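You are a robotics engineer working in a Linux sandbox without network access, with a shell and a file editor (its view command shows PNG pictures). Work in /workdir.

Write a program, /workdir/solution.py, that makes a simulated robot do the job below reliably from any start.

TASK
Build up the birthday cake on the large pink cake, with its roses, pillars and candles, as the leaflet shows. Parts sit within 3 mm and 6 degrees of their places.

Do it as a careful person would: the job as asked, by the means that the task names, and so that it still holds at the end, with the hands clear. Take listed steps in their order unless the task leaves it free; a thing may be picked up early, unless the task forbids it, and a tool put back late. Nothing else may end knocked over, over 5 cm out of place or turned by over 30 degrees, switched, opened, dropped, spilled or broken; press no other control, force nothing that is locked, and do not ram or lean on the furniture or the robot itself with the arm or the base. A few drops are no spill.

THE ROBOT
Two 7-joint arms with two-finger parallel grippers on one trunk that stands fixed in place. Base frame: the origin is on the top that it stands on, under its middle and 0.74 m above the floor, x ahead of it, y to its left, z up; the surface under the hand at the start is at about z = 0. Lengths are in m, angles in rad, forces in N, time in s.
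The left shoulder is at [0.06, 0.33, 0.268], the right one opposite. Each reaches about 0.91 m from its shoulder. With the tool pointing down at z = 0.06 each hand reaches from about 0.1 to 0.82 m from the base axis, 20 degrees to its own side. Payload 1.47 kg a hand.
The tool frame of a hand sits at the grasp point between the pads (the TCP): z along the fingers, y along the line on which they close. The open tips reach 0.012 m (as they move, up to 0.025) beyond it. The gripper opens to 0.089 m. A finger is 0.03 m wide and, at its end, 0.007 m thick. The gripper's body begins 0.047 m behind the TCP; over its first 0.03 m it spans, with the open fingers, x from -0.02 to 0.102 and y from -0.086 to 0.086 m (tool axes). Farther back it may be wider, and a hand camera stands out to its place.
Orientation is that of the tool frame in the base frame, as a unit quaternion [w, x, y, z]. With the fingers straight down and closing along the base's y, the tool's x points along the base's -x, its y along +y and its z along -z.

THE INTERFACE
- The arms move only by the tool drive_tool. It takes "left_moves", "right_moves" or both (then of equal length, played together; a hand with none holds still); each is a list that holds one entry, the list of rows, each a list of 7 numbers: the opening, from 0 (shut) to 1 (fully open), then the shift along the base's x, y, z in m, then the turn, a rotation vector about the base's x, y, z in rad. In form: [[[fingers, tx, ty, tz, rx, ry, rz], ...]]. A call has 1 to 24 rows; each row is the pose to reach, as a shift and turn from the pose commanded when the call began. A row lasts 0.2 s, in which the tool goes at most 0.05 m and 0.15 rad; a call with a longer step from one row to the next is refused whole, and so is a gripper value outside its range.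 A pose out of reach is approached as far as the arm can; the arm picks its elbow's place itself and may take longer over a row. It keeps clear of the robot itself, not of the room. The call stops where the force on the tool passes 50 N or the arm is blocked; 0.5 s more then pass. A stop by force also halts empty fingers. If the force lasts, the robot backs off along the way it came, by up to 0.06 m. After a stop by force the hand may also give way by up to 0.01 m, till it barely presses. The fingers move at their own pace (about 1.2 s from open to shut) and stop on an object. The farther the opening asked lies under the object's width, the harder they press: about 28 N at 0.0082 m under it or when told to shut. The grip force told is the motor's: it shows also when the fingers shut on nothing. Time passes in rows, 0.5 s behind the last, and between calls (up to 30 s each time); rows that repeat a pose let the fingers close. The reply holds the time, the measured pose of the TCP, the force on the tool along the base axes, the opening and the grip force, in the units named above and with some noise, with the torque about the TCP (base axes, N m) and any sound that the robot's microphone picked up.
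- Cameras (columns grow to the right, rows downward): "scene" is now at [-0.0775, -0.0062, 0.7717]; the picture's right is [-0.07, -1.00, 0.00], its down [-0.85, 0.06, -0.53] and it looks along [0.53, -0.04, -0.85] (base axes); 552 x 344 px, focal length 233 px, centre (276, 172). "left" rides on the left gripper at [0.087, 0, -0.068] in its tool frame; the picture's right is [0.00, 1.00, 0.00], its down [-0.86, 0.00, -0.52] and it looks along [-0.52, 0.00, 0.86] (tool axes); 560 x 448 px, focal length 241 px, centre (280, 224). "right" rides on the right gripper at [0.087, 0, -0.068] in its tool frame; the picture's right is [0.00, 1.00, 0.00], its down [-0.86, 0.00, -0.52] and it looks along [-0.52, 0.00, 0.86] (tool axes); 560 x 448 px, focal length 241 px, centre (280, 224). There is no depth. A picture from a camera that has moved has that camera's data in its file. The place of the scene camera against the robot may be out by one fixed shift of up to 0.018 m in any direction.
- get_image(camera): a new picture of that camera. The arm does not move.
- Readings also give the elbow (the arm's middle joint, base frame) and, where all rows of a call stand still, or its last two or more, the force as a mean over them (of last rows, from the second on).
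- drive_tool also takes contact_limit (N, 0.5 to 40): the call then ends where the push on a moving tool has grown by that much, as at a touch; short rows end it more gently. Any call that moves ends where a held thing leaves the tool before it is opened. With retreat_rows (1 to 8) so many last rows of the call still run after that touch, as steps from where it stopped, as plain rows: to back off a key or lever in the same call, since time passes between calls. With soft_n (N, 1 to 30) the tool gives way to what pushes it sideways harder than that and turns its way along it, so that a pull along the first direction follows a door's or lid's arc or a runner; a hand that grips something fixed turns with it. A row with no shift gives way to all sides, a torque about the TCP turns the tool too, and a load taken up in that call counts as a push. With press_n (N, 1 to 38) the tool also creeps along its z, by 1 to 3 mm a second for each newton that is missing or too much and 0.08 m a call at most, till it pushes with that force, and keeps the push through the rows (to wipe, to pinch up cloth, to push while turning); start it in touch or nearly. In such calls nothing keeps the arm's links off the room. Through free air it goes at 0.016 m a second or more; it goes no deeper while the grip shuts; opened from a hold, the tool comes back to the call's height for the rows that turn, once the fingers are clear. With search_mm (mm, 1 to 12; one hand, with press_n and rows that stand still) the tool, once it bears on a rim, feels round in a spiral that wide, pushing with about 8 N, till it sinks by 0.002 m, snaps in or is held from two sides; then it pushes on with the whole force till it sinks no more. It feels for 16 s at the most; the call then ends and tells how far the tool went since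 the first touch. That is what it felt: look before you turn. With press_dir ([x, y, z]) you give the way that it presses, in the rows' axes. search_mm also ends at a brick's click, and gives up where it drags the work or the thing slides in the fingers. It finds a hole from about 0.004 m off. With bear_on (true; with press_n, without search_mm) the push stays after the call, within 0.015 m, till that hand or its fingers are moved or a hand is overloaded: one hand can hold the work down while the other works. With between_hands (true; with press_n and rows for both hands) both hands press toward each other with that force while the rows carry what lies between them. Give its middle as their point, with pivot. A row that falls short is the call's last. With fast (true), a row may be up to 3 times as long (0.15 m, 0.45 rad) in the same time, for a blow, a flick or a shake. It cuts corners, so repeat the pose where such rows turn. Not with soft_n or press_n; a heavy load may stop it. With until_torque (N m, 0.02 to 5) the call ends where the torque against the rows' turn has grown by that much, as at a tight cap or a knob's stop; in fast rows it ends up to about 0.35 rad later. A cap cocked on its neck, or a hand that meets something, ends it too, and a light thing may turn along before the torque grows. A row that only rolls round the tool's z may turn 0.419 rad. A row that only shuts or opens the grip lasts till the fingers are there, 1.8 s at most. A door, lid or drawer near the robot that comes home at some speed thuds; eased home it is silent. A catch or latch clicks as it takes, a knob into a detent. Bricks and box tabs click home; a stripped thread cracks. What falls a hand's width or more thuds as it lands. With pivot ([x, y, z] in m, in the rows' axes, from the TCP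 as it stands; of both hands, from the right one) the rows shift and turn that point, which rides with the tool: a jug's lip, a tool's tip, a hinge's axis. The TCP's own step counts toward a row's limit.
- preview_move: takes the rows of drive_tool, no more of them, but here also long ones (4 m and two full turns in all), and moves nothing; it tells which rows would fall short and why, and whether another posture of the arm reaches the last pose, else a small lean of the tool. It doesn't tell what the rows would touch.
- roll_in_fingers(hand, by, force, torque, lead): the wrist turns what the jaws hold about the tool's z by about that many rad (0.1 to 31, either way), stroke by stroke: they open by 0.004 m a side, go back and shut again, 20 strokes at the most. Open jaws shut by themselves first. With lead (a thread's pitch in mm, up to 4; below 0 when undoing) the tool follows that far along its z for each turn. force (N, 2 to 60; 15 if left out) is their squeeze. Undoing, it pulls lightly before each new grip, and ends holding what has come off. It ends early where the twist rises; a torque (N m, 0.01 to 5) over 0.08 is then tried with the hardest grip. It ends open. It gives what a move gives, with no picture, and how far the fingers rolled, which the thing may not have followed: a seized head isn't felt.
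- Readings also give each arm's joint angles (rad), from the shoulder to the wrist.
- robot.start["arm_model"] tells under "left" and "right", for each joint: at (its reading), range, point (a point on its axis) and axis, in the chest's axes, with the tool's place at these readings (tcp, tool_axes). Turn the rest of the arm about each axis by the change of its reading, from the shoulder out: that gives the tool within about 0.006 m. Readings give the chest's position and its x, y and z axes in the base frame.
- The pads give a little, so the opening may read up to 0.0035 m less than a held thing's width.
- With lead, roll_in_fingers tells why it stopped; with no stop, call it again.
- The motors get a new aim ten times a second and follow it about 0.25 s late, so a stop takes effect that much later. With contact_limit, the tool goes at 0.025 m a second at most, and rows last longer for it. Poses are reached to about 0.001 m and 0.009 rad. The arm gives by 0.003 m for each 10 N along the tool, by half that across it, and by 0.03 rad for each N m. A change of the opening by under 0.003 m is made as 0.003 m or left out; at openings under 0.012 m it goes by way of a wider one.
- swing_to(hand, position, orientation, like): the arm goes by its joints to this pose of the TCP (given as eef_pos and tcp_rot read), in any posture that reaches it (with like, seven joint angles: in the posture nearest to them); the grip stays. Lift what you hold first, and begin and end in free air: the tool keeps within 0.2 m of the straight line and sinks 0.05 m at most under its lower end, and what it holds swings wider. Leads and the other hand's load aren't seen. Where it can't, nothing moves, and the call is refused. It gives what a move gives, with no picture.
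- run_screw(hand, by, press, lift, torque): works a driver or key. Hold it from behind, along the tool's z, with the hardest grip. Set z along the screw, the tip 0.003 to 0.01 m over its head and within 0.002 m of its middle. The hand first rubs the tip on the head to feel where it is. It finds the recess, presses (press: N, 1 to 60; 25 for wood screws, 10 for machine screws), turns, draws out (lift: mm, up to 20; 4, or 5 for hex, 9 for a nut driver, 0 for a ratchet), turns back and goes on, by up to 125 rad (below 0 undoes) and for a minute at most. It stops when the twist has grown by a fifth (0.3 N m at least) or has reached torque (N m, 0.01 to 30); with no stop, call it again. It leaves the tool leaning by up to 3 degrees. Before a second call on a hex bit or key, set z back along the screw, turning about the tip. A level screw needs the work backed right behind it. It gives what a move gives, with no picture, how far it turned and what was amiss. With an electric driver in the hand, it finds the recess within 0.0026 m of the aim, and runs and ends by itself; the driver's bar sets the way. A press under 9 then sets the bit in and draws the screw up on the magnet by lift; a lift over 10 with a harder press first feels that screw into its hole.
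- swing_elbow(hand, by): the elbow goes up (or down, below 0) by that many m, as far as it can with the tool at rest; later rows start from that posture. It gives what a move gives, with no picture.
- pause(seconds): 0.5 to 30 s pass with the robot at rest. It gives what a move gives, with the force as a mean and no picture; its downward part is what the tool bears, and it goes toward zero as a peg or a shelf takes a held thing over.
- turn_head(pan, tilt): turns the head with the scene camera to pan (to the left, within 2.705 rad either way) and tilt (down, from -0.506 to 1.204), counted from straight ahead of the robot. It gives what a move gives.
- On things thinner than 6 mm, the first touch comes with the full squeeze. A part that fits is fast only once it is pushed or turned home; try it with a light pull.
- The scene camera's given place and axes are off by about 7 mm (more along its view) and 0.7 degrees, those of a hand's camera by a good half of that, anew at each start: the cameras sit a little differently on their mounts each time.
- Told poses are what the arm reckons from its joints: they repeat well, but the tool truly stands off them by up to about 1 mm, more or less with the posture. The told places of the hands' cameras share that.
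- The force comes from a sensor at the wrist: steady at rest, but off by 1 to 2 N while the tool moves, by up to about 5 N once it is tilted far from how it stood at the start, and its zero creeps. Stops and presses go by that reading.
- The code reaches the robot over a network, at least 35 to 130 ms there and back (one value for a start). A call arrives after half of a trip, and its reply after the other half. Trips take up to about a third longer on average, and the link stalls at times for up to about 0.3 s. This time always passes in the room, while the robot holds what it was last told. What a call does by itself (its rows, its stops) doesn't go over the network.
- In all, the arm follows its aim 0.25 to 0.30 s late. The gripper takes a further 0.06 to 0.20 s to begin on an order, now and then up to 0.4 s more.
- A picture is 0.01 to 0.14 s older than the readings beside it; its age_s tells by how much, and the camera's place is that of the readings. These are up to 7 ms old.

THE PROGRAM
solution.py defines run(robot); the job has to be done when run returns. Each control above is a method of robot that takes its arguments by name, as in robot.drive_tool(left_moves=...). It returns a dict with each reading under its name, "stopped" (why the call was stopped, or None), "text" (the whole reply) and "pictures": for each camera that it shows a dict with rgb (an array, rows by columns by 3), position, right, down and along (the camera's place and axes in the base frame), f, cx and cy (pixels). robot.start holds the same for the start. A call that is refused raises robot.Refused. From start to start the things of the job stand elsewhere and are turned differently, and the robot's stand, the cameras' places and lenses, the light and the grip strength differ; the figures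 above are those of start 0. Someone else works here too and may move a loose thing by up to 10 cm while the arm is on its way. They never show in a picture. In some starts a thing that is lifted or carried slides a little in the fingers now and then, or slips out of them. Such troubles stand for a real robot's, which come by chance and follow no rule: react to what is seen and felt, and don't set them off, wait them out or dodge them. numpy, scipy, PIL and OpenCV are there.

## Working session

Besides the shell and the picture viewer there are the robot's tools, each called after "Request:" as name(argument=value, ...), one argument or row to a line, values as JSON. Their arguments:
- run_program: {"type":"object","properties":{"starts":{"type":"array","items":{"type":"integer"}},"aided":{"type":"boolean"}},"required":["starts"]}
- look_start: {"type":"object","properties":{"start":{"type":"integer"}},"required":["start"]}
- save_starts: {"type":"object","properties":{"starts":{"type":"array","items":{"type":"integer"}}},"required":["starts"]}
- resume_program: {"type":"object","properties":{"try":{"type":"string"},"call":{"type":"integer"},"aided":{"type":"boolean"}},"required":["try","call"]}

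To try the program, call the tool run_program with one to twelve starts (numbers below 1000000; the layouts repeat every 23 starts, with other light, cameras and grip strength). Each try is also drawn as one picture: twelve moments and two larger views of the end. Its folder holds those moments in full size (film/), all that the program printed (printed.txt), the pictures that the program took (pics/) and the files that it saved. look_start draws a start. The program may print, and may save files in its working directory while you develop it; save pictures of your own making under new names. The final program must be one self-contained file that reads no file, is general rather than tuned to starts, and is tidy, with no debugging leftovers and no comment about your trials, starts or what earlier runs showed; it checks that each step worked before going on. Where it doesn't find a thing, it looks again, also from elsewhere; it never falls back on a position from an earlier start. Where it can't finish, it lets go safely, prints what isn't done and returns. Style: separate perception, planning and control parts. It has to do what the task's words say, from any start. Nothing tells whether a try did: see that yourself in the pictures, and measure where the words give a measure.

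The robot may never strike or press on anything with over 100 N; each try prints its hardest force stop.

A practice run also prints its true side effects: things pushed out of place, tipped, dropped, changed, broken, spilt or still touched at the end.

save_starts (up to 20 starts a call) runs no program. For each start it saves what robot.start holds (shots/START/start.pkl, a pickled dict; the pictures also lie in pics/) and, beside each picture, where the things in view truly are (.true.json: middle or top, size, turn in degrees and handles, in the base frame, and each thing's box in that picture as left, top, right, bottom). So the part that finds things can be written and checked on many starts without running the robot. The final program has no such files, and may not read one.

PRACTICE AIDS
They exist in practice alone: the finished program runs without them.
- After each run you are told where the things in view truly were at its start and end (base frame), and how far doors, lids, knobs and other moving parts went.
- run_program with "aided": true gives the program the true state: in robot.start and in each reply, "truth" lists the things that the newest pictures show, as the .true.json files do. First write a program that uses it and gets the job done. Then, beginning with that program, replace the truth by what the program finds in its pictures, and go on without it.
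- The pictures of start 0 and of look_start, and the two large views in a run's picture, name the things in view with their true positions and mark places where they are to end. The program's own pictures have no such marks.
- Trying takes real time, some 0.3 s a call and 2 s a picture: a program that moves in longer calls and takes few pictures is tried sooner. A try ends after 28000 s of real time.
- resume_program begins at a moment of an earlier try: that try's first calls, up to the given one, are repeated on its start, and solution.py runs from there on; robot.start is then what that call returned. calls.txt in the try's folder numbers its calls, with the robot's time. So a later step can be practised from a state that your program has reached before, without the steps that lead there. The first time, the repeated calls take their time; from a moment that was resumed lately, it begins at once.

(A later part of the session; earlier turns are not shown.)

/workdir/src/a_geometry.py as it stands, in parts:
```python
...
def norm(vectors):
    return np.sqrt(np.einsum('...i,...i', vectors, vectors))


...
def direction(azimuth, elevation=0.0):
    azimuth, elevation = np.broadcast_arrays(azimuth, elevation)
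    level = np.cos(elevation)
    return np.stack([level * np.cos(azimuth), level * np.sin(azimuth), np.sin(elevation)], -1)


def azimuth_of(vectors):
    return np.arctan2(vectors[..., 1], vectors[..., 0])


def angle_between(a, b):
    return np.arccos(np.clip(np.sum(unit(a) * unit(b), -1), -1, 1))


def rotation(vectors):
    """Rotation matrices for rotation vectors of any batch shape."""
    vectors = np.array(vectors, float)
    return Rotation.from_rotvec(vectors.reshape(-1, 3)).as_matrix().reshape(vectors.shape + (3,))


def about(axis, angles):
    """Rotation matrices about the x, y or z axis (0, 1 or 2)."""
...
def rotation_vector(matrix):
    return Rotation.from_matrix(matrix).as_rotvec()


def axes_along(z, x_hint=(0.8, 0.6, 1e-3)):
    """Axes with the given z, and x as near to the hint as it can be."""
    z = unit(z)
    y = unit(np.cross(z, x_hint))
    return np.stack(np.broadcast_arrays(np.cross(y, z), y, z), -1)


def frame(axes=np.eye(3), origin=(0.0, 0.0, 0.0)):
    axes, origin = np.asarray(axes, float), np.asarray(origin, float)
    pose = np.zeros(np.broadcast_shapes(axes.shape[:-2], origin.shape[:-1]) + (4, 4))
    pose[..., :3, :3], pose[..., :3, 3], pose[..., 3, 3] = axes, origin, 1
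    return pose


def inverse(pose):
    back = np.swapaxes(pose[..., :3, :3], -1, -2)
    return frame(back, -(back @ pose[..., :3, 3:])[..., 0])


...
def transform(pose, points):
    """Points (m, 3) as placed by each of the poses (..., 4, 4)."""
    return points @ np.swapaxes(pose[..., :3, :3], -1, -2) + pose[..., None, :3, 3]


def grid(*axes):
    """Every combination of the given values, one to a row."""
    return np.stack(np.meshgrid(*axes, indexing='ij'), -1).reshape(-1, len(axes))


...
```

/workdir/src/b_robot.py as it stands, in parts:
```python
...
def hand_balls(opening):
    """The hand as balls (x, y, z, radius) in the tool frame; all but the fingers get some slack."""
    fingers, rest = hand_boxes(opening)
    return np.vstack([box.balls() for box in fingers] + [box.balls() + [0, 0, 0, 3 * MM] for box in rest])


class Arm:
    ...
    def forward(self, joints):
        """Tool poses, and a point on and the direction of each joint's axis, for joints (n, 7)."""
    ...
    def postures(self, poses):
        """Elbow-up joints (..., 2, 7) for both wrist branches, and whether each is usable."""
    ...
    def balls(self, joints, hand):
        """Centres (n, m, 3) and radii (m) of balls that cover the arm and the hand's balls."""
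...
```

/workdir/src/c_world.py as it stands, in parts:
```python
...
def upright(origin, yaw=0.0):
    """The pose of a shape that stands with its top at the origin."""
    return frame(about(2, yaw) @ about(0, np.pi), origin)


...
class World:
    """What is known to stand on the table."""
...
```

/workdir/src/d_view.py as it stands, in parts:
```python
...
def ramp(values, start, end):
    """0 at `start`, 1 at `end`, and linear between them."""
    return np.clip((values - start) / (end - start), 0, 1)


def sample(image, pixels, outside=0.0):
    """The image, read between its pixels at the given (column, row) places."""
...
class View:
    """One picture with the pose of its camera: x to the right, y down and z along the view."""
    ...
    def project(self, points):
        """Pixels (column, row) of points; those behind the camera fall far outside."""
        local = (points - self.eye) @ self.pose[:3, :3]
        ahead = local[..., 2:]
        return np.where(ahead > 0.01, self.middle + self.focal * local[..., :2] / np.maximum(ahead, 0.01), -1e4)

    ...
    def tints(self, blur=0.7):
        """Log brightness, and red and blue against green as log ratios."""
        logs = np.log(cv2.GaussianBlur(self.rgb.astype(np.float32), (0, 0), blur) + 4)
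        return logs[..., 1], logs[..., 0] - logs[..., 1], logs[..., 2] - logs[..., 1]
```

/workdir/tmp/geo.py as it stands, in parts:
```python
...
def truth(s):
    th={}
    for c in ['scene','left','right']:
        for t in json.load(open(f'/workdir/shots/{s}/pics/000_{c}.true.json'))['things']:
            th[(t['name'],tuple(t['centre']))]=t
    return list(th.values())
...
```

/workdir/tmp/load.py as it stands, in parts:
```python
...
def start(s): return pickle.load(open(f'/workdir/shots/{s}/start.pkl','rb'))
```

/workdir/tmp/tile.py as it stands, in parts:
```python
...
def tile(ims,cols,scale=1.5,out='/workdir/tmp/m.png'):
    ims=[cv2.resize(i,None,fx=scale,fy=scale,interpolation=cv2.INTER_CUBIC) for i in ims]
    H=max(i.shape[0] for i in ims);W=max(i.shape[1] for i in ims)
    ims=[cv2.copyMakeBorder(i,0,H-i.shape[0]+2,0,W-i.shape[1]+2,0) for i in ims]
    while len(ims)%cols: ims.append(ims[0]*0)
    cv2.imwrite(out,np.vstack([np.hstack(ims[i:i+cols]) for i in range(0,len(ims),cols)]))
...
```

View /workdir/tmp/m.png

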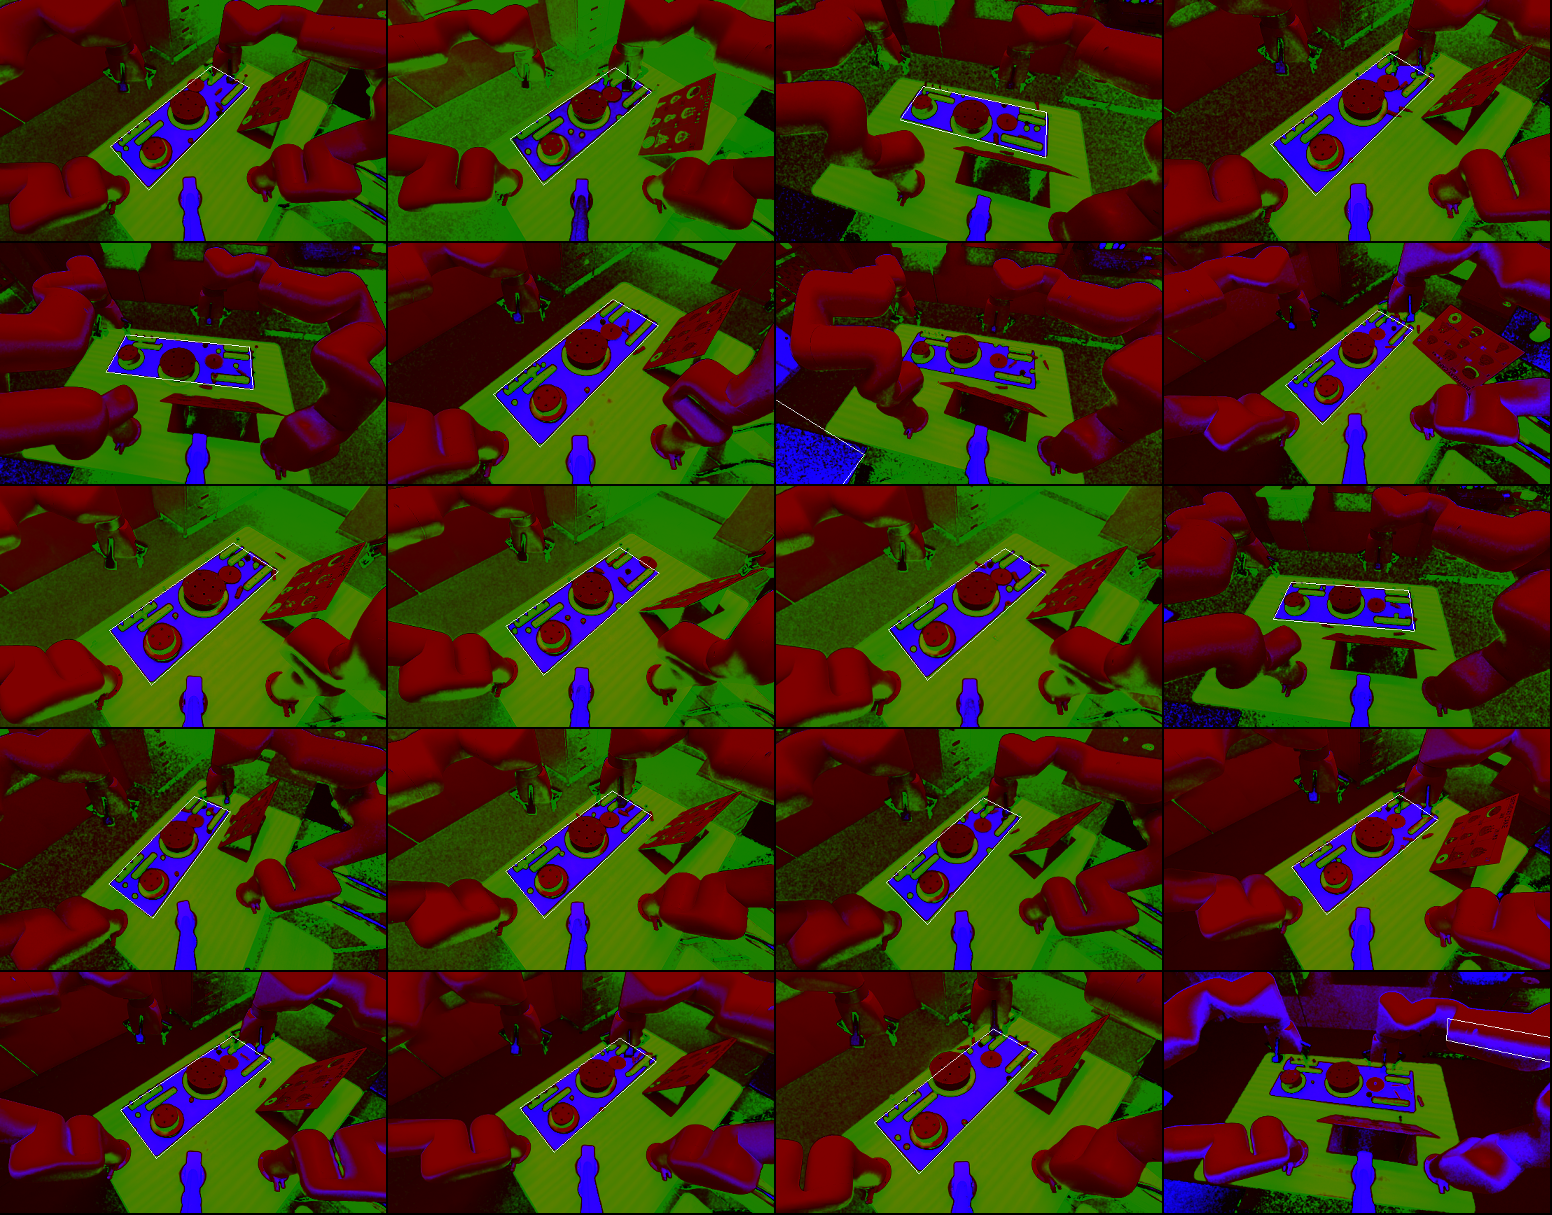

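```bash
cd /workdir/src && cat > e_scene.py <<'EOF'
# ======================================================================================
# Perception: the table's layout
# ======================================================================================

def mat_and_wood(view):
    """How much each pixel looks like the grey mat, and like wood."""
    light, red, blue = view.tints()
    grey = ramp(red - blue, 0.16, 0.06) * ramp(red, 0.09, 0.04) * ramp(light, 3.0, 3.5) * ramp(light, 5.3, 5.1)
    wood = ramp(red - blue, 0.3, 0.45) * ramp(red, 0.06, 0.14) * ramp(blue, -0.15, -0.25)
    return grey, wood


def find_mat(view):
    """The pose of the grey rectangle that has wood all round it, and how well it fits (0 to 1)."""
    grey, wood = mat_and_wood(view)
    step = 5 * MM
    across = np.arange(-0.8, 0.8, step)
    inner = np.round(2 * MAT_HALF[1::-1] / step).astype(int)
    best = (0.0, None)
    for yaw in np.radians(np.arange(0, 180, 1.5)):
        cells = transform(frame(about(2, yaw), (0.45, 0, MAT_TOP)), grid(across, across, [0]))
        pixels = view.project(cells.reshape(len(across), -1, 3))
        around = sample(wood, pixels)
        rim = (cv2.boxFilter(around, -1, tuple(inner + 12), normalize=False)
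               - cv2.boxFilter(around, -1, tuple(inner), normalize=False))
        score = cv2.blur(sample(grey, pixels), tuple(inner)) * rim / ((inner + 12).prod() - inner.prod())
        if score.max() > best[0]:
            best = (score.max(), frame(about(2, yaw), cells[score.argmax()]))
    return best[1], best[0]


EOF
cat > m_plan.py <<'EOF'
# ======================================================================================
# Planning: postures, routes and viewpoints
# ======================================================================================

JOINT_WEIGHTS = np.array([1.0, 1.0, 1.0, 1.0, 0.7, 0.7, 0.4])
ROUTE_GAP = 12 * MM
ARMS_GAP = 15 * MM


def camera_poses(mount, target, eyes, dips=(0.1, 0.4), rolls=12):
    """Tool poses (eyes, dips, rolls) that show the target from the eyes, `dip` above the picture's middle."""
    sight = axes_along(target - eyes)[:, None, None]
    spin = about(2, np.linspace(0, 2 * np.pi, rolls, endpoint=False))
    axes = sight @ spin @ about(0, -np.array(dips))[:, None]
    return frame(axes, eyes[:, None, None]) @ inverse(mount)


def strain(joints):
    """A cost for postures that lie near the wrist's limits or its singularity."""
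    return (2 * np.maximum(np.abs(joints[..., [4, 6]]) - 1.9, 0).sum(-1)
            + 3 * np.maximum(0.45 - np.abs(joints[..., 5]), 0))


class Planner:
    """Finds postures and routes that keep the arms clear of the world and of each other."""

    def __init__(self, start, world):
        self.arms = {hand: Arm(start, hand) for hand in HANDS}
        self.world = world
        self.random = np.random.default_rng(0)

    def clearance(self, hand, joints, body, rival=None, ignore=()):
        """The least gap for each posture (n, 7); `body` and `rival` are the hand's and the other arm's balls."""
        centres, radii = self.arms[hand].balls(joints, body)
        gaps = self.world.clearance(centres[:, 3:], radii[3:], ignore)
        if rival is not None:
            gaps = np.minimum(gaps, self.apart(centres, radii, rival) - ARMS_GAP + ROUTE_GAP)
        return gaps

    @staticmethod
    def apart(centres, radii, rival):
        """The least gap between each set of balls and the rival's; small balls are thinned out."""
        mine = (radii > 10 * MM) | (np.arange(len(radii)) % 3 == 0)
        rival = rival[(rival[:, 3] > 10 * MM) | (np.arange(len(rival)) % 3 == 0)]
        centres = centres[:, mine]
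        squares = norm(centres)[..., None] ** 2 - 2 * centres @ rival[:, :3].T + norm(rival[:, :3]) ** 2
        return (np.sqrt(np.maximum(squares, 0)) - radii[mine, None] - rival[:, 3]).min((1, 2))

    def occupied(self, hand, joints, body):
        """The balls (x, y, z, radius) of the arm in each of the postures, as one list."""
        centres, radii = self.arms[hand].balls(np.atleast_2d(joints), body)
        return np.c_[centres.reshape(-1, 3), np.tile(radii, len(centres))]

    def tracks(self, hand, paths):
        """For paths of poses (n, k, 4, 4): which can be followed, and with what joints (m, k, 7)."""
        joints, usable = self.arms[hand].postures(paths)
        joints, usable = np.swapaxes(joints, 1, 2), usable.all(1)
        usable &= np.abs(np.diff(joints, axis=2)).max((2, 3), initial=0) < 0.7
        return np.nonzero(usable)[0], joints[usable]

    def choose(self, hand, poses, costs, now, body, rival=None, gap=ROUTE_GAP + 5 * MM, tries=600):
        """The cheapest of the poses that can be taken with a gap all round: (cost, pose, joints) or None."""
        index, joints = self.tracks(hand, poses[:, None])
        joints = joints[:, 0]
        costs = costs[index] + 0.25 * norm((joints - now) * JOINT_WEIGHTS) + strain(joints)
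        order = np.argsort(costs)[:tries]
        for batch in np.split(order, range(60, len(order), 60)) if len(order) else ():
            clear = batch[self.clearance(hand, joints[batch], body, rival) >= gap]
            if len(clear):
                return costs[clear[0]], poses[index[clear[0]]], joints[clear[0]]
        return None

    def route(self, hand, start, goal, body, rival):
        """Postures to swing through from start to goal, found on a small lazy roadmap; None if there are none."""
        arm = self.arms[hand]
        ends = self.clearance(hand, np.array([start, goal]), body, rival)
        blends = start + np.array([0, 1, 0.5, 0.25, 0.75])[:, None] * (goal - start)
        lifts = np.outer([0.12, 0.3, 0.55], -arm.signs[1] * np.eye(7)[1])
        spread = self.random.normal(0, 1, (40, 7)) * [0.35, 0.2, 0, 0.3, 0.4, 0.4, 0.4]
        vias = np.vstack([(blends[:, None] + lifts).reshape(-1, 7), np.tile(blends, (8, 1)) + lifts[1] + spread])
        vias = np.clip(vias, arm.low + arm.LIMIT_MARGIN, arm.high - arm.LIMIT_MARGIN)
        tools = arm.forward(vias)[0]
        fit = (self.clearance(hand, vias, body, rival) > ROUTE_GAP) & (tools[:, 2, 3] < 0.62) & (tools[:, 0, 3] > 0.1)
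        nodes = np.vstack([start, goal, vias[fit]])
        needs = np.r_[np.minimum(ends - 1 * MM, ROUTE_GAP), np.full(fit.sum(), ROUTE_GAP)]
        lengths = norm((nodes[:, None] - nodes) * JOINT_WEIGHTS) + 0.6
        checked = set()
        while len(checked) < 90:
            steps = shortest_path(lengths)
            if steps is None:
                break
            fresh = [edge for edge in zip(steps, steps[1:]) if edge not in checked]
            if not fresh:
                return nodes[steps[1:]]
            a, b = fresh[0]
            checked.add((a, b))
            if not self.edge_is_clear(hand, nodes[a], nodes[b], needs[a], needs[b], body, rival):
                lengths[a, b] = lengths[b, a] = np.inf
        return None

    def edge_is_clear(self, hand, a, b, need_a, need_b, body, rival):
        """Whether the straight way between two postures keeps its gap; near the ends theirs will do."""
        sweep = np.abs(b - a) @ [0.6, 0.6, 0.4, 0.5, 0.25, 0.25, 0.11]
        share = np.linspace(0, 1, 3 + int(sweep / 0.02))
        need = np.minimum(ROUTE_GAP, np.minimum(need_a + 0.05 * sweep * share, need_b + 0.05 * sweep * (1 - share)))
        return (self.clearance(hand, a + share[:, None] * (b - a), body, rival) >= need).all()

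    def is_direct(self, hand, a, b):
        """Whether the tool keeps as near the straight line between two postures as one swing has to."""
        tools = self.arms[hand].forward(np.linspace(a, b, 12))[0][:, :3, 3]
        stray = norm(tools - np.linspace(tools[0], tools[-1], 12)).max()
        return stray < 0.15 and tools[:, 2].min() > min(tools[0, 2], tools[-1, 2]) - 0.035


def shortest_path(lengths):
    """The nodes of the shortest way from node 0 to node 1, or None."""
    cost, before = lengths[0].copy(), np.zeros(len(lengths), int)
    for _ in range(3):
        through = cost[:, None] + lengths
        better = through.min(0) < cost
        before[better], cost[better] = through.argmin(0)[better], through.min(0)[better]
    steps = [1]
    while steps[-1] != 0:
        steps.append(int(before[steps[-1]]))
    return steps[::-1] if np.isfinite(cost[1]) else None


EOF
cat > r_motion.py <<'EOF'
# ======================================================================================
# Control: moving the arms
# ======================================================================================

class Setback(Exception):
    """A step did not work out; the job may try it another way."""


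class Arms:
    """Moves the two arms and keeps their latest readings."""

    def __init__(self, robot, planner):
        self.robot, self.planner, self.reading = robot, planner, robot.start
        self.asked = {hand: WIDEST for hand in HANDS}
        self.load = {hand: np.zeros((0, 4)) for hand in HANDS}
        self.mounts = {hand: MOUNT for hand in HANDS}

    def pose(self, hand):
        turn = Rotation.from_quat(np.roll(self.reading[hand + '_tcp_rot'], -1))
        return frame(turn.as_matrix(), self.reading[hand + '_eef_pos'])

    def joints(self, hand):
        return np.array(self.reading[hand + '_joint angles'])

    def opening(self, hand):
        return float(self.reading[hand + '_opening'])

    def force(self, hand):
        return np.array(self.reading.get(hand + '_mean force', self.reading[hand + '_force']))

    def body(self, hand):
        """The hand and what it holds, as balls in the tool frame."""
        return np.vstack([hand_balls(self.opening(hand)), self.load[hand]])

    def occupied(self, hand):
        return self.planner.occupied(hand, self.joints(hand), self.body(hand))

    def picture(self, hand):
        view = View(self.robot.get_image(camera=hand)['pictures'][hand], hand)
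        view.tool = view.told @ inverse(MOUNT)
        view.pose = view.tool @ self.mounts[hand]
        view.robot = {side: (self.joints(side), self.opening(side)) for side in HANDS}
        return view

    def drive(self, paths, **options):
        """Takes each hand through its poses, one to a row; tells whether it was stopped on the way."""
        moves = {}
        for hand, poses in paths.items():
            now = self.pose(hand)
            turns = rotation_vector(poses[:, :3, :3] @ now[:3, :3].T)
            grip = np.full(len(poses), self.asked[hand] / WIDEST)
            moves[hand + '_moves'] = [np.c_[grip, poses[:, :3, 3] - now[:3, 3], turns].tolist()]
        self.reading = self.robot.drive_tool(**moves, **options)
        return bool(self.reading['stopped'])

    def line(self, hand, goal, rows, rests=0):
        """Evenly spaced poses from the hand's pose to the goal, which is then repeated."""
        now = self.pose(hand)
        share = np.minimum(np.arange(1, rows + rests + 1) / rows, 1)[:, None]
        axes = rotation(share * rotation_vector(goal[:3, :3] @ now[:3, :3].T)) @ now[:3, :3]
        return frame(axes, now[:3, 3] + share * (goal[:3, 3] - now[:3, 3]))

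    def rows_to(self, hand, goal, pace):
        now = self.pose(hand)
        turn = norm(rotation_vector(goal[:3, :3] @ now[:3, :3].T))
        return int(np.clip(np.ceil(max(norm(goal[:3, 3] - now[:3, 3]) / pace, turn / 0.1)), 1, 21))

    def slide(self, hand, goal, pace=25 * MM, rests=0, **options):
        """Moves the tool along a straight line; tells whether it was stopped on the way."""
        return self.drive({hand: self.line(hand, goal, self.rows_to(hand, goal, pace), rests)}, **options)

    def grip(self, hand, opening):
        """Drives the fingers to an opening and returns the one that they reach."""
        self.asked[hand] = opening
        self.drive({hand: self.pose(hand)[None]})
        return self.opening(hand)

    def swing(self, hand, joints, pose=None, splits=3):
        """Goes straight through the joints' space, in halves where the tool would stray too far."""
        now = self.joints(hand)
        if pose is None:
            pose = self.planner.arms[hand].forward(joints[None])[0][0]
        if not splits or self.planner.is_direct(hand, now, joints):
            turn = np.roll(Rotation.from_matrix(pose[:3, :3]).as_quat(), 1)
            try:
                self.reading = self.robot.swing_to(hand=hand, position=pose[:3, 3].tolist(),
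                                                   orientation=turn.tolist(), like=joints.tolist())
            except self.robot.Refused as refusal:
                if not splits:
                    raise Setback(f'the {hand} arm cannot swing there: {refusal}') from refusal
            else:
                if self.reading['stopped']:
                    raise Setback(f'the {hand} arm was stopped: {self.reading["stopped"]}')
                return
        self.swing(hand, (now + joints) / 2, None, splits - 1)
        self.swing(hand, joints, pose, splits - 1)

    def go(self, hand, pose, joints, may_shift_other=True):
        """Takes the hand to a pose in free air, moving the other arm aside if it is in the way."""
        body, other = self.body(hand), OTHER[hand]
        rival = self.occupied(other)
        route = None
        if self.planner.clearance(hand, joints[None], body, rival)[0] > ROUTE_GAP / 2:
            route = self.planner.route(hand, self.joints(hand), joints, body, rival)
        if route is None and may_shift_other:
            self.step_aside(other, self.planner.occupied(hand, np.linspace(self.joints(hand), joints, 4), body))
            route = self.planner.route(hand, self.joints(hand), joints, body, self.occupied(other))
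        if route is None:
            raise Setback(f'no free way for the {hand} arm')
        for via in route[:-1]:
            self.swing(hand, via)
        self.swing(hand, joints, pose)

    def step_aside(self, hand, keep_off):
        """Parks the hand, fingers down, well away from the given balls."""
        arm = self.planner.arms[hand]
        outward = np.sign(arm.shoulder[1])
        swivel, span, height, yaw = grid(np.arange(0, 1.3, 0.2), [0.35, 0.45], [0.33, 0.42], [-1, 0, 1]).T
        places = arm.shoulder * [1, 1, 0] + direction(outward * swivel) * span[:, None] + height[:, None] * UP
        poses = upright(places, outward * swivel + yaw)
        found = self.planner.choose(hand, poses, np.zeros(len(poses)), self.joints(hand), self.body(hand),
                                    keep_off + [0, 0, 0, 0.05])
        if found is None:
            raise Setback(f'no place to park the {hand} arm')
        self.go(hand, *found[1:], may_shift_other=False)


EOF
cd /workdir && cat > tmp/build.sh <<'EOF'
#!/bin/bash
# usage: build.sh [extra files]  -> solution.py
cd /workdir; cat src/[a-x]_*.py "$@" > solution.py; python3 -m py_compile solution.py && wc -l solution.py
EOF
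chmod +x tmp/build.sh
cat > tmp/devlog.py <<'EOF'
import pickle, time
_LOG = open('log.txt', 'a', buffering=1)
def log(*a):
    with np.printoptions(precision=4, suppress=True, linewidth=200):
        print(*a, file=_LOG)
class Spy:
    """dev only: logs every call"""
    def __init__(s, robot):
        s.r = robot; s.start = robot.start; s.Refused = robot.Refused; s.n = 0; s.t0 = time.time(); s.truth = None; s.cpu = time.process_time()
    def __getattr__(s, name):
        f = getattr(s.r, name)
        def call(**kw):
            s.n += 1; cpu = time.process_time() - s.cpu
            try: o = f(**kw)
            except s.Refused as e:
                log(f'#{s.n}', name, 'REFUSED', e); s.n -= 1; raise
            s.cpu = time.process_time()
            s.truth = o.get('truth', s.truth)
            hs = [h for h in HANDS if kw.get('hand') == h or h + '_moves' in kw]
            txt = f'   #{s.n} {name} rt={time.time()-s.t0:.0f} cpu={cpu:.1f} t={o.get("clock")} ' + ' '.join(f'{k}={v}' for k, v in kw.items() if k not in ('left_moves','right_moves','position','orientation','like','hand'))
            for h in hs:
                if name == 'drive_tool': txt += f' {h} n={len(kw[h+"_moves"][0])} d={np.round(np.array(kw[h+"_moves"][0][-1][1:4])*1000,1)}'
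                if name == 'swing_to': txt += f' {h} err={np.round((np.array(o[h+"_eef_pos"])-kw["position"])*1000,1)} dq={np.abs(np.array(o[h+"_joint angles"])-kw["like"]).max():.2f}'
                txt += f' p={o[h+"_eef_pos"]} F={o.get(h+"_mean force",o[h+"_force"])} w={o[h+"_opening"]} q={np.round(o[h+"_joint angles"],2).tolist()}'
            if o.get('stopped'): txt += ' STOPPED ' + str(o['stopped'])
            odd = {k: v for k, v in o.items() if not k.startswith(('left_','right_','chest','head','truth','text','pictures','clock','stopped')) and 'allow' not in k}
            if odd: txt += ' ' + str(odd)
            log(txt); return o
        return call
EOF
cat > tmp/exp_survey.py <<'EOF'
def run(robot):
    robot = Spy(robot)
    world = World(); planner = Planner(robot.start, world); arms = Arms(robot, planner)
    mat, fit = find_mat(View(robot.start['pictures']['scene']))
    log('mat', mat[:3, 3], fit)
    data = {'start': robot.start, 'mat': mat, 'views': []}
    world.floor = 0.255
    def snap(h, tag):
        v = arms.picture(h); d = dict(vars(v)); d['tag'] = tag; d['truth'] = robot.truth; d['read'] = arms.pose(h); data['views'].append(d)
        log('pic', tag, (v.tool[:3, 3] - arms.pose(h)[:3, 3]) * 1000, rotation_vector(v.tool[:3, :3] @ arms.pose(h)[:3, :3].T))
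    def visit(hands, target, eye, tag, spread=0.05, roll=None):
        offs = grid(*[np.arange(-2, 3) * spread] * 2, [0, 0.04])
        best = None
        for h in hands:
            poses = camera_poses(MOUNT, target, eye + offs)
            costs = (norm(offs) * 8)[:, None, None] + 0 * poses[..., 0, 0]
            if roll is not None: costs = costs + 2 * angle_between(poses[..., :3, 0], direction(roll))
            f = planner.choose(h, poses.reshape(-1, 4, 4), costs.ravel(), arms.joints(h), arms.body(h))
            if f:
                c = f[0] + 2 * norm(target - planner.arms[h].shoulder)
                if best is None or c < best[0]: best = (c, h, f)
        if best is None: log('no view', tag); return
        try:
            arms.go(best[1], *best[2][1:]); snap(best[1], tag)
        except Setback as e: log('SETBACK', e)
    along = mat[:3, 0] * np.sign(mat[1, 0]); across = np.cross(UP, along)
    for i, u in enumerate(np.linspace(-0.44, 0.44, 5)):
        for v in (-0.13, 0.13)[::1 - 2 * (i % 2)]:
            p = mat[:3, 3] + along * u + across * v
            visit(HANDS, p - across * v * 0.3 - along * u * 0.1, p + UP * 0.34, 'survey')
    T = [t for d in data['views'] for t in d['truth'] if 'large' in t['name']][-1]
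    c = np.array([*T['centre'][:2], 0.087])
    for h in HANDS:
        az = azimuth_of(c - planner.arms[h].shoulder)
        for k, (a, r) in enumerate([(-1.7, 0.12), (0, 0.03), (1.7, 0.12)]):
            visit([h], c, c + direction(az + a) * r + UP * 0.25, 'calib', 0.02, az + a)
    pickle.dump(data, open('data.pkl', 'wb'))
EOF
tmp/build.sh tmp/devlog.py tmp/exp_survey.py
cat > tmp/fake.py <<'EOF'
# kinematic stand-in for the robot, for dry runs of the planner
import numpy as np, pickle, sys
from scipy.spatial.transform import Rotation
class Refused(Exception): pass
class Fake:
    Refused=Refused
    def __init__(s,st,ns):
        s.start=pickle.load(open(f'/workdir/shots/{st}/start.pkl','rb')); s.o=dict(s.start); s.ns=ns; s.st=st
        s.arms={h:ns['Arm'](s.start,h) for h in ('left','right')}
        from geo import truth
        s.o['truth']=truth(st)
    def set(s,h,q,T=None):
        if T is None: T=s.arms[h].forward(np.array([q]))[0][0]
        s.o=dict(s.o); s.o[h+'_joint angles']=list(q); s.o[h+'_eef_pos']=np.round(T[:3,3],4).tolist(); s.o[h+'_tcp_rot']=np.roll(Rotation.from_matrix(T[:3,:3]).as_quat(),1).tolist()
    def swing_to(s,hand,position,orientation,like):
        s.o['clock']+=1.05+1.05*np.abs(np.array(like)-s.o[hand+'_joint angles']).max(); s.set(hand,like); return s.o
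    def get_image(s,camera): return s.o
EOF
cd tmp && python3 -c "
import sys,time
ns={}; exec(open('../solution.py').read(),ns)
from fake import Fake
for st in (0,2,5,7):
    t=time.time(); ns['run'](Fake(st,ns)); print(st,time.time()-t)
"; grep -v "^pic\|get_image" log.txt | cut -c1-200 | head -60; grep -c . log.txt; grep "no view\|SETB" log.txt; rm log.txt
```

```text
821 solution.py
0 1.5495586395263672
2 1.4386329650878906
5 1.5254101753234863
7 1.5313999652862549
mat [ 0.4426 -0.014   0.01  ] 0.3368765676123464
   #1 swing_to rt=1 cpu=1.4 t=3.6311269908588457  right err=[-0.1  0.3  0. ] dq=0.00 p=[0.7384, -0.2479, 0.2923] F=[0.0, 0.0, 0.0] w=0.0888 q=[0.12, 0.4, 0.0, 1.48, 0.02, 0.84, -0.01] {'arm_model': {'
   #3 swing_to rt=1 cpu=0.1 t=5.612999149686642  right err=[0.  0.3 0. ] dq=0.00 p=[0.6053, -0.3495, 0.3208] F=[0.0, 0.0, 0.0] w=0.0888 q=[-0.05, 0.16, 0.0, 1.6, 0.04, 1.3, 0.87] {'arm_model': {'left'
   #5 swing_to rt=1 cpu=0.0 t=7.6633852909884865  right err=[-0.1  0.2  0. ] dq=0.00 p=[0.4933, -0.1785, 0.319] F=[0.0, 0.0, 0.0] w=0.0888 q=[0.36, -0.1, -0.0, 1.9, -0.05, 1.3, 1.83] {'arm_model': {'l
   #7 swing_to rt=1 cpu=0.0 t=10.248865999776433  right err=[-0.1  0.3 -0.1] dq=0.00 p=[0.6283, -0.0925, 0.2976] F=[0.0, 0.0, 0.0] w=0.0888 q=[0.43, 0.23, 0.0, 1.65, -0.14, 0.95, 0.37] {'arm_model': {
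   #9 swing_to rt=1 cpu=0.0 t=11.71759986116761  right err=[-0.2  0.2 -0. ] dq=0.00 p=[0.4699, 0.0246, 0.3184] F=[0.0, 0.0, 0.0] w=0.0888 q=[0.72, 0.18, 0.0, 1.57, -0.02, 1.35, 0.08] {'arm_model': {'l
   #11 swing_to rt=1 cpu=0.1 t=13.121671872735776  right err=[ 0. -0. -0.] dq=0.00 p=[0.4107, 0.0009, 0.3894] F=[0.0, 0.0, 0.0] w=0.0888 q=[0.78, -0.13, 0.0, 1.77, -0.05, 1.32, 0.41] {'arm_model': {'l
   #12 swing_to rt=1 cpu=0.0 t=15.233887907440273  right err=[-0.2  0.2  0. ] dq=0.00 p=[0.2839, -0.0675, 0.3076] F=[0.0, 0.0, 0.0] w=0.0888 q=[0.97, -0.57, -0.0, 2.37, -0.17, 1.22, 1.43] {'arm_model'
   #14 swing_to rt=1 cpu=0.0 t=16.867463776702387  left err=[ 0.1  0.1 -0. ] dq=0.00 p=[0.2473, 0.0887, 0.2972] F=[0.0, 0.0, 0.0] w=0.0888 q=[0.66, -0.59, 0.0, 2.4, 0.34, 1.39, -1.92] {'arm_model': {'
   #16 swing_to rt=1 cpu=0.0 t=18.7076622129832  left err=[-0.1  0.1 -0. ] dq=0.00 p=[0.3736, 0.3017, 0.3026] F=[0.0, 0.0, 0.0] w=0.0888 q=[-0.09, -0.55, 0.0, 2.34, 0.26, 1.4, -1.6] {'arm_model': {'le
   #18 swing_to rt=1 cpu=0.0 t=20.662368324375425  left err=[-0.1  0.1 -0. ] dq=0.00 p=[0.229, 0.4834, 0.3023] F=[0.0, 0.0, 0.0] w=0.0888 q=[-0.96, -0.58, 0.0, 2.34, 0.2, 1.73, -1.89] {'arm_model': {'
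SETBACK no place to park the left arm
   #20 swing_to rt=1 cpu=0.2 t=22.726935658701528  right err=[-0.   0.2  0. ] dq=0.00 p=[0.4101, -0.3297, 0.33] F=[0.0, 0.0, 0.0] w=0.0888 q=[-0.0, -0.44, -0.0, 2.17, 0.0, 1.41, 1.0] {'arm_model': {'l
   #21 swing_to rt=1 cpu=0.0 t=24.682116811456027  left err=[-0.  0. -0.] dq=0.00 p=[0.4356, 0.3357, 0.3223] F=[0.0, 0.0, 0.0] w=0.0888 q=[-0.09, -0.19, 0.0, 1.95, 0.12, 1.57, -1.81] {'arm_model': {'l
   #22 swing_to rt=1 cpu=0.0 t=26.637297964210525  left err=[0.1 0.1 0. ] dq=0.00 p=[0.4314, -0.0434, 0.3046] F=[0.0, 0.0, 0.0] w=0.0888 q=[0.77, 0.2, -0.0, 1.57, 0.05, 1.42, -1.74] {'arm_model': {'le
   #24 swing_to rt=1 cpu=0.0 t=29.19622390730667  left err=[ 0.1  0.2 -0. ] dq=0.00 p=[0.4418, 0.0303, 0.309] F=[0.0, 0.0, 0.0] w=0.0888 q=[0.63, 0.04, -0.0, 1.76, 0.07, 1.36, -0.3] {'arm_model': {'le
   #26 swing_to rt=1 cpu=0.0 t=32.39193017650551  left err=[0.1 0.2 0. ] dq=0.00 p=[0.4834, 0.0266, 0.3088] F=[0.0, 0.0, 0.0] w=0.0888 q=[0.62, 0.17, -0.0, 1.6, 0.0, 1.4, 1.74] {'arm_model': {'left': 
   #28 swing_to rt=1 cpu=0.1 t=34.22195296970559  left err=[0.  0.2 0. ] dq=0.00 p=[0.5099, 0.3303, 0.42] F=[0.0, 0.0, 0.0] w=0.0888 q=[-0.0, -0.05, 0.0, 1.54, 0.0, 1.65, 1.0] {'arm_model': {'left': {
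   #29 swing_to rt=1 cpu=0.0 t=35.87320685221291  right err=[-0.1  0.3  0. ] dq=0.00 p=[0.4718, -0.065, 0.3087] F=[0.0, 0.0, 0.0] w=0.0888 q=[0.57, -0.02, -0.0, 1.85, -0.0, 1.24, 1.53] {'arm_model': {
   #31 swing_to rt=2 cpu=0.0 t=38.42724178052079  right err=[-0.2  0.2 -0. ] dq=0.00 p=[0.4121, -0.0325, 0.3091] F=[0.0, 0.0, 0.0] w=0.0888 q=[0.73, -0.06, -0.0, 1.88, -0.06, 1.33, 0.1] {'arm_model': 
   #33 swing_to rt=2 cpu=0.0 t=41.16097529899351  right err=[-0.2  0.2 -0. ] dq=0.00 p=[0.4095, 0.006, 0.3077] F=[0.0, 0.0, 0.0] w=0.0888 q=[0.76, -0.06, -0.0, 1.91, 0.01, 1.2, -1.5] {'arm_model': {'l
mat [0.5104 0.0068 0.01  ] 0.2958788749499199
   #1 swing_to rt=1 cpu=1.5 t=2.5111863597223394  right err=[ 0. -0. -0.] dq=0.00 p=[0.5486, -0.4757, 0.3115] F=[0.0, 0.0, 0.0] w=0.0888 q=[-0.38, 0.15, 0.0, 1.62, 0.2, 1.43, -1.05] {'arm_model': {'le
   #3 swing_to rt=1 cpu=0.1 t=4.516229767300342  right err=[-0.  -0.1 -0. ] dq=0.00 p=[0.3366, -0.4867, 0.3003] F=[0.0, 0.0, 0.0] w=0.0888 q=[-0.73, -0.54, -0.0, 2.35, 0.3, 1.38, -1.96] {'arm_model': 
   #5 swing_to rt=1 cpu=0.1 t=6.3591923682178075  right err=[-0.  0. -0.] dq=0.00 p=[0.3868, -0.2776, 0.3078] F=[0.0, 0.0, 0.0] w=0.0888 q=[0.03, -0.6, -0.0, 2.38, 0.2, 1.27, -1.72] {'arm_model': {'le
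   #7 swing_to rt=1 cpu=0.0 t=8.42076144688297  right err=[ 0.  -0.1 -0. ] dq=0.00 p=[0.5797, -0.2433, 0.2939] F=[0.0, 0.0, 0.0] w=0.0888 q=[0.06, -0.05, -0.0, 2.01, 0.39, 0.93, -0.76] {'arm_model': {
   #9 swing_to rt=1 cpu=0.0 t=10.024333506618966  right err=[ 0. -0. -0.] dq=0.00 p=[0.591, -0.0292, 0.2956] F=[0.0, 0.0, 0.0] w=0.0888 q=[0.48, 0.19, 0.0, 1.74, 0.16, 0.87, -0.23] {'arm_model': {'lef
   #11 swing_to rt=1 cpu=0.0 t=12.552292644745737  right err=[ 0.  -0.1  0. ] dq=0.00 p=[0.4345, -0.0478, 0.3157] F=[0.0, 0.0, 0.0] w=0.0888 q=[0.61, -0.1, -0.0, 1.92, 0.09, 1.25, -1.64] {'arm_model':
   #13 swing_to rt=1 cpu=0.0 t=14.775458608403369  left err=[-0.1 -0.1  0. ] dq=0.00 p=[0.37, 0.158, 0.3123] F=[0.0, 0.0, 0.0] w=0.0888 q=[0.6, -0.5, 0.0, 2.3, -0.15, 1.26, 1.82] {'arm_model': {'left'
   #15 swing_to rt=1 cpu=0.0 t=17.267795898955484  left err=[ 0.  -0.1  0. ] dq=0.00 p=[0.5927, 0.2087, 0.2974] F=[0.0, 0.0, 0.0] w=0.0888 q=[0.25, -0.01, 0.0, 1.96, -0.11, 0.87, 0.44] {'arm_model': {
   #17 swing_to rt=1 cpu=0.0 t=18.66403125784198  left err=[-0.  -0.1  0. ] dq=0.00 p=[0.6135, 0.3994, 0.2999] F=[0.0, 0.0, 0.0] w=0.0888 q=[-0.08, 0.07, -0.0, 1.84, -0.16, 0.98, 0.64] {'arm_model': {
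   #19 swing_to rt=1 cpu=0.0 t=20.722375445439432  left err=[-0.  -0.1 -0. ] dq=0.00 p=[0.4199, 0.3682, 0.3211] F=[0.0, 0.0, 0.0] w=0.0888 q=[-0.1, -0.47, 0.0, 2.24, -0.02, 1.29, 1.6] {'arm_model': {'
   #21 swing_to rt=1 cpu=0.1 t=22.443267072356775  right err=[-0.  0.  0.] dq=0.00 p=[0.51, -0.3299, 0.33] F=[0.0, 0.0, 0.0] w=0.0888 q=[-0.0, -0.1, -0.0, 1.86, 0.0, 1.38, -1.0] {'arm_model': {'left':
   #22 swing_to rt=1 cpu=0.0 t=26.78265292473533  left err=[-0.1 -0.1 -0. ] dq=0.00 p=[0.4234, 0.1255, 0.3068] F=[0.0, 0.0, 0.0] w=0.0888 q=[0.5, -0.29, 0.0, 2.14, 0.03, 1.19, -1.53] {'arm_model': {'l
   #24 swing_to rt=1 cpu=0.0 t=29.53699851017608  left err=[-0. -0. -0.] dq=0.00 p=[0.4122, 0.1611, 0.3079] F=[0.0, 0.0, 0.0] w=0.0888 q=[0.49, -0.31, 0.0, 2.13, -0.07, 1.31, 0.09] {'arm_model': {'lef
   #26 swing_to rt=1 cpu=0.0 t=32.07536239922459  left err=[-0.1 -0.1  0. ] dq=0.00 p=[0.4647, 0.1928, 0.3044] F=[0.0, 0.0, 0.0] w=0.0888 q=[0.35, -0.23, 0.0, 2.08, -0.05, 1.23, 1.51] {'arm_model': {'
   #28 swing_to rt=1 cpu=0.1 t=33.66282419317735  left err=[ 0.  -0.1  0. ] dq=0.00 p=[0.4102, 0.33, 0.33] F=[0.0, 0.0, 0.0] w=0.0888 q=[0.0, -0.44, 0.0, 2.17, -0.0, 1.41, 1.0] {'arm_model': {'left': 
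   #29 swing_to rt=1 cpu=0.0 t=37.580048118839414  right err=[ 0. -0.  0.] dq=0.00 p=[0.4917, 0.1162, 0.3084] F=[0.0, 0.0, 0.0] w=0.0888 q=[0.8, 0.56, 0.0, 1.04, -0.01, 1.54, 1.73] {'arm_model': {'lef
   #31 swing_to rt=1 cpu=0.0 t=40.14682099039142  right err=[-0. -0. -0.] dq=0.00 p=[0.415, 0.1263, 0.3053] F=[0.0, 0.0, 0.0] w=0.0888 q=[0.92, 0.32, 0.0, 1.41, -0.04, 1.37, 0.29] {'arm_model': {'left
   #33 swing_to rt=1 cpu=0.0 t=43.43507103253719  right err=[ 0.1 -0.   0. ] dq=0.00 p=[0.4205, 0.1692, 0.3069] F=[0.0, 0.0, 0.0] w=0.0888 q=[0.94, 0.53, 0.0, 1.09, 0.03, 1.52, -1.85] {'arm_model': {'
mat [ 0.4465 -0.0389  0.01  ] 0.3905160583322204
   #1 swing_to rt=1 cpu=1.3 t=2.782389900407967  right err=[-0.1  0.4  0. ] dq=0.00 p=[0.7518, -0.2374, 0.2925] F=[0.0, 0.0, 0.0] w=0.0887 q=[0.2, 0.52, 0.0, 1.28, -0.28, 1.01, 0.71] {'arm_model': {'l
   #3 swing_to rt=1 cpu=0.1 t=4.705337446972866  right err=[-0.   0.4 -0. ] dq=0.00 p=[0.6591, -0.378, 0.2999] F=[0.0, 0.0, 0.0] w=0.0887 q=[0.03, 0.4, 0.0, 1.34, -0.29, 1.37, 1.54] {'arm_model': {'le
   #5 swing_to rt=1 cpu=0.1 t=6.333231115406921  right err=[-0.1  0.3  0. ] dq=0.00 p=[0.5035, -0.2017, 0.3191] F=[0.0, 0.0, 0.0] w=0.0887 q=[0.3, -0.09, -0.0, 1.89, -0.04, 1.31, 1.77] {'arm_model': {
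   #7 swing_to rt=1 cpu=0.0 t=8.89726190808353  right err=[-0.1  0.4 -0. ] dq=0.00 p=[0.634, -0.1112, 0.2976] F=[0.0, 0.0, 0.0] w=0.0887 q=[0.4, 0.23, 0.0, 1.66, -0.13, 0.94, 0.33] {'arm_model': {'lef
   #9 swing_to rt=1 cpu=0.2 t=11.58756037209984  left err=[0.  0.2 0. ] dq=0.00 p=[0.4099, 0.3301, 0.33] F=[0.0, 0.0, 0.0] w=0.0887 q=[-0.0, -0.44, 0.0, 2.17, 0.0, 1.41, -1.0] {'arm_model': {'left': {
   #10 swing_to rt=1 cpu=0.0 t=13.048713342747954  right err=[-0.2  0.2  0. ] dq=0.00 p=[0.4716, 0.002, 0.3184] F=[0.0, 0.0, 0.0] w=0.0887 q=[0.69, 0.13, 0.0, 1.63, -0.02, 1.34, 0.05] {'arm_model': {'
   #12 swing_to rt=1 cpu=0.0 t=16.021036629756367  right err=[-0.2  0.2  0. ] dq=0.00 p=[0.3143, -0.0638, 0.3118] F=[0.0, 0.0, 0.0] w=0.0887 q=[0.9, -0.44, -0.0, 2.24, -0.16, 1.27, 1.88] {'arm_model':
   #14 swing_to rt=1 cpu=0.0 t=17.970912979963973  left err=[0.2 0.1 0. ] dq=0.00 p=[0.2494, 0.0576, 0.2973] F=[0.0, 0.0, 0.0] w=0.0887 q=[0.73, -0.51, 0.0, 2.35, 0.35, 1.34, -1.86] {'arm_model': {'le
   #16 swing_to rt=1 cpu=0.0 t=19.803011464666096  left err=[-0.   0.2 -0. ] dq=0.00 p=[0.3713, 0.2752, 0.3025] F=[0.0, 0.0, 0.0] w=0.0887 q=[-0.01, -0.56, 0.0, 2.36, 0.26, 1.37, -1.52] {'arm_model': 
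   #18 swing_to rt=1 cpu=0.0 t=21.193629109037246  left err=[-0.   0.1  0. ] dq=0.00 p=[0.2975, 0.3882, 0.3136] F=[0.0, 0.0, 0.0] w=0.0887 q=[-0.33, -0.57, 0.0, 2.28, 0.08, 1.7, -1.75] {'arm_model': {
   #20 swing_to rt=1 cpu=0.0 t=25.79427134255944  right err=[-0.3  0.1 -0. ] dq=0.00 p=[0.1032, 0.1604, 0.2995] F=[0.0, 0.0, 0.0] w=0.0887 q=[1.36, -0.05, -0.0, 1.94, 0.31, 1.17, -1.51] {'arm_model': 
   #22 swing_to rt=1 cpu=0.1 t=28.27251471581318  right err=[-0.   0.3  0. ] dq=0.00 p=[0.5101, -0.3298, 0.33] F=[0.0, 0.0, 0.0] w=0.0887 q=[0.0, -0.1, -0.0, 1.86, -0.0, 1.38, -1.0] {'arm_model': {'le
   #23 swing_to rt=1 cpu=0.0 t=30.532715867804495  left err=[ 0.2  0.2 -0. ] dq=0.00 p=[0.4245, -0.0672, 0.3085] F=[0.0, 0.0, 0.0] w=0.0887 q=[0.83, 0.19, -0.0, 1.57, 0.01, 1.36, -1.67] {'arm_model': 
   #25 swing_to rt=1 cpu=0.0 t=33.05727169103007  left err=[0.2 0.2 0. ] dq=0.00 p=[0.4515, 0.0049, 0.3091] F=[0.0, 0.0, 0.0] w=0.0887 q=[0.66, 0.11, -0.0, 1.67, 0.07, 1.38, -0.27] {'arm_model': {'lef
   #27 swing_to rt=1 cpu=0.0 t=36.24760599038952  left err=[0.2 0.2 0. ] dq=0.00 p=[0.4951, 0.0005, 0.3087] F=[0.0, 0.0, 0.0] w=0.0887 q=[0.65, 0.27, -0.0, 1.46, 0.0, 1.45, 1.77] {'arm_model': {'left'
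   #29 swing_to rt=1 cpu=0.1 t=38.10393249420446  left err=[0.  0.3 0. ] dq=0.00 p=[0.5099, 0.3302, 0.42] F=[0.0, 0.0, 0.0] w=0.0887 q=[0.0, -0.05, 0.0, 1.54, -0.0, 1.65, 1.0] {'arm_model': {'left': {
   #30 swing_to rt=1 cpu=0.0 t=41.76242493073483  right err=[-0.2  0.3 -0. ] dq=0.00 p=[0.478, -0.0921, 0.3086] F=[0.0, 0.0, 0.0] w=0.0887 q=[0.52, -0.07, -0.0, 1.9, -0.0, 1.22, 1.48] {'arm_model': {'
   #32 swing_to rt=1 cpu=0.0 t=44.33036611227458  right err=[-0.2  0.2  0. ] dq=0.00 p=[0.4228, -0.0584, 0.3091] F=[0.0, 0.0, 0.0] w=0.0887 q=[0.67, -0.09, -0.0, 1.91, -0.05, 1.32, 0.04] {'arm_model':
   #34 swing_to rt=2 cpu=0.0 t=47.04821947596635  right err=[-0.1  0.2  0. ] dq=0.00 p=[0.4226, -0.016, 0.3078] F=[0.0, 0.0, 0.0] w=0.0887 q=[0.71, -0.07, -0.0, 1.91, 0.02, 1.22, -1.55] {'arm_model': 
203
SETBACK no place to park the left arm
SETBACK no place to park the left arm
```

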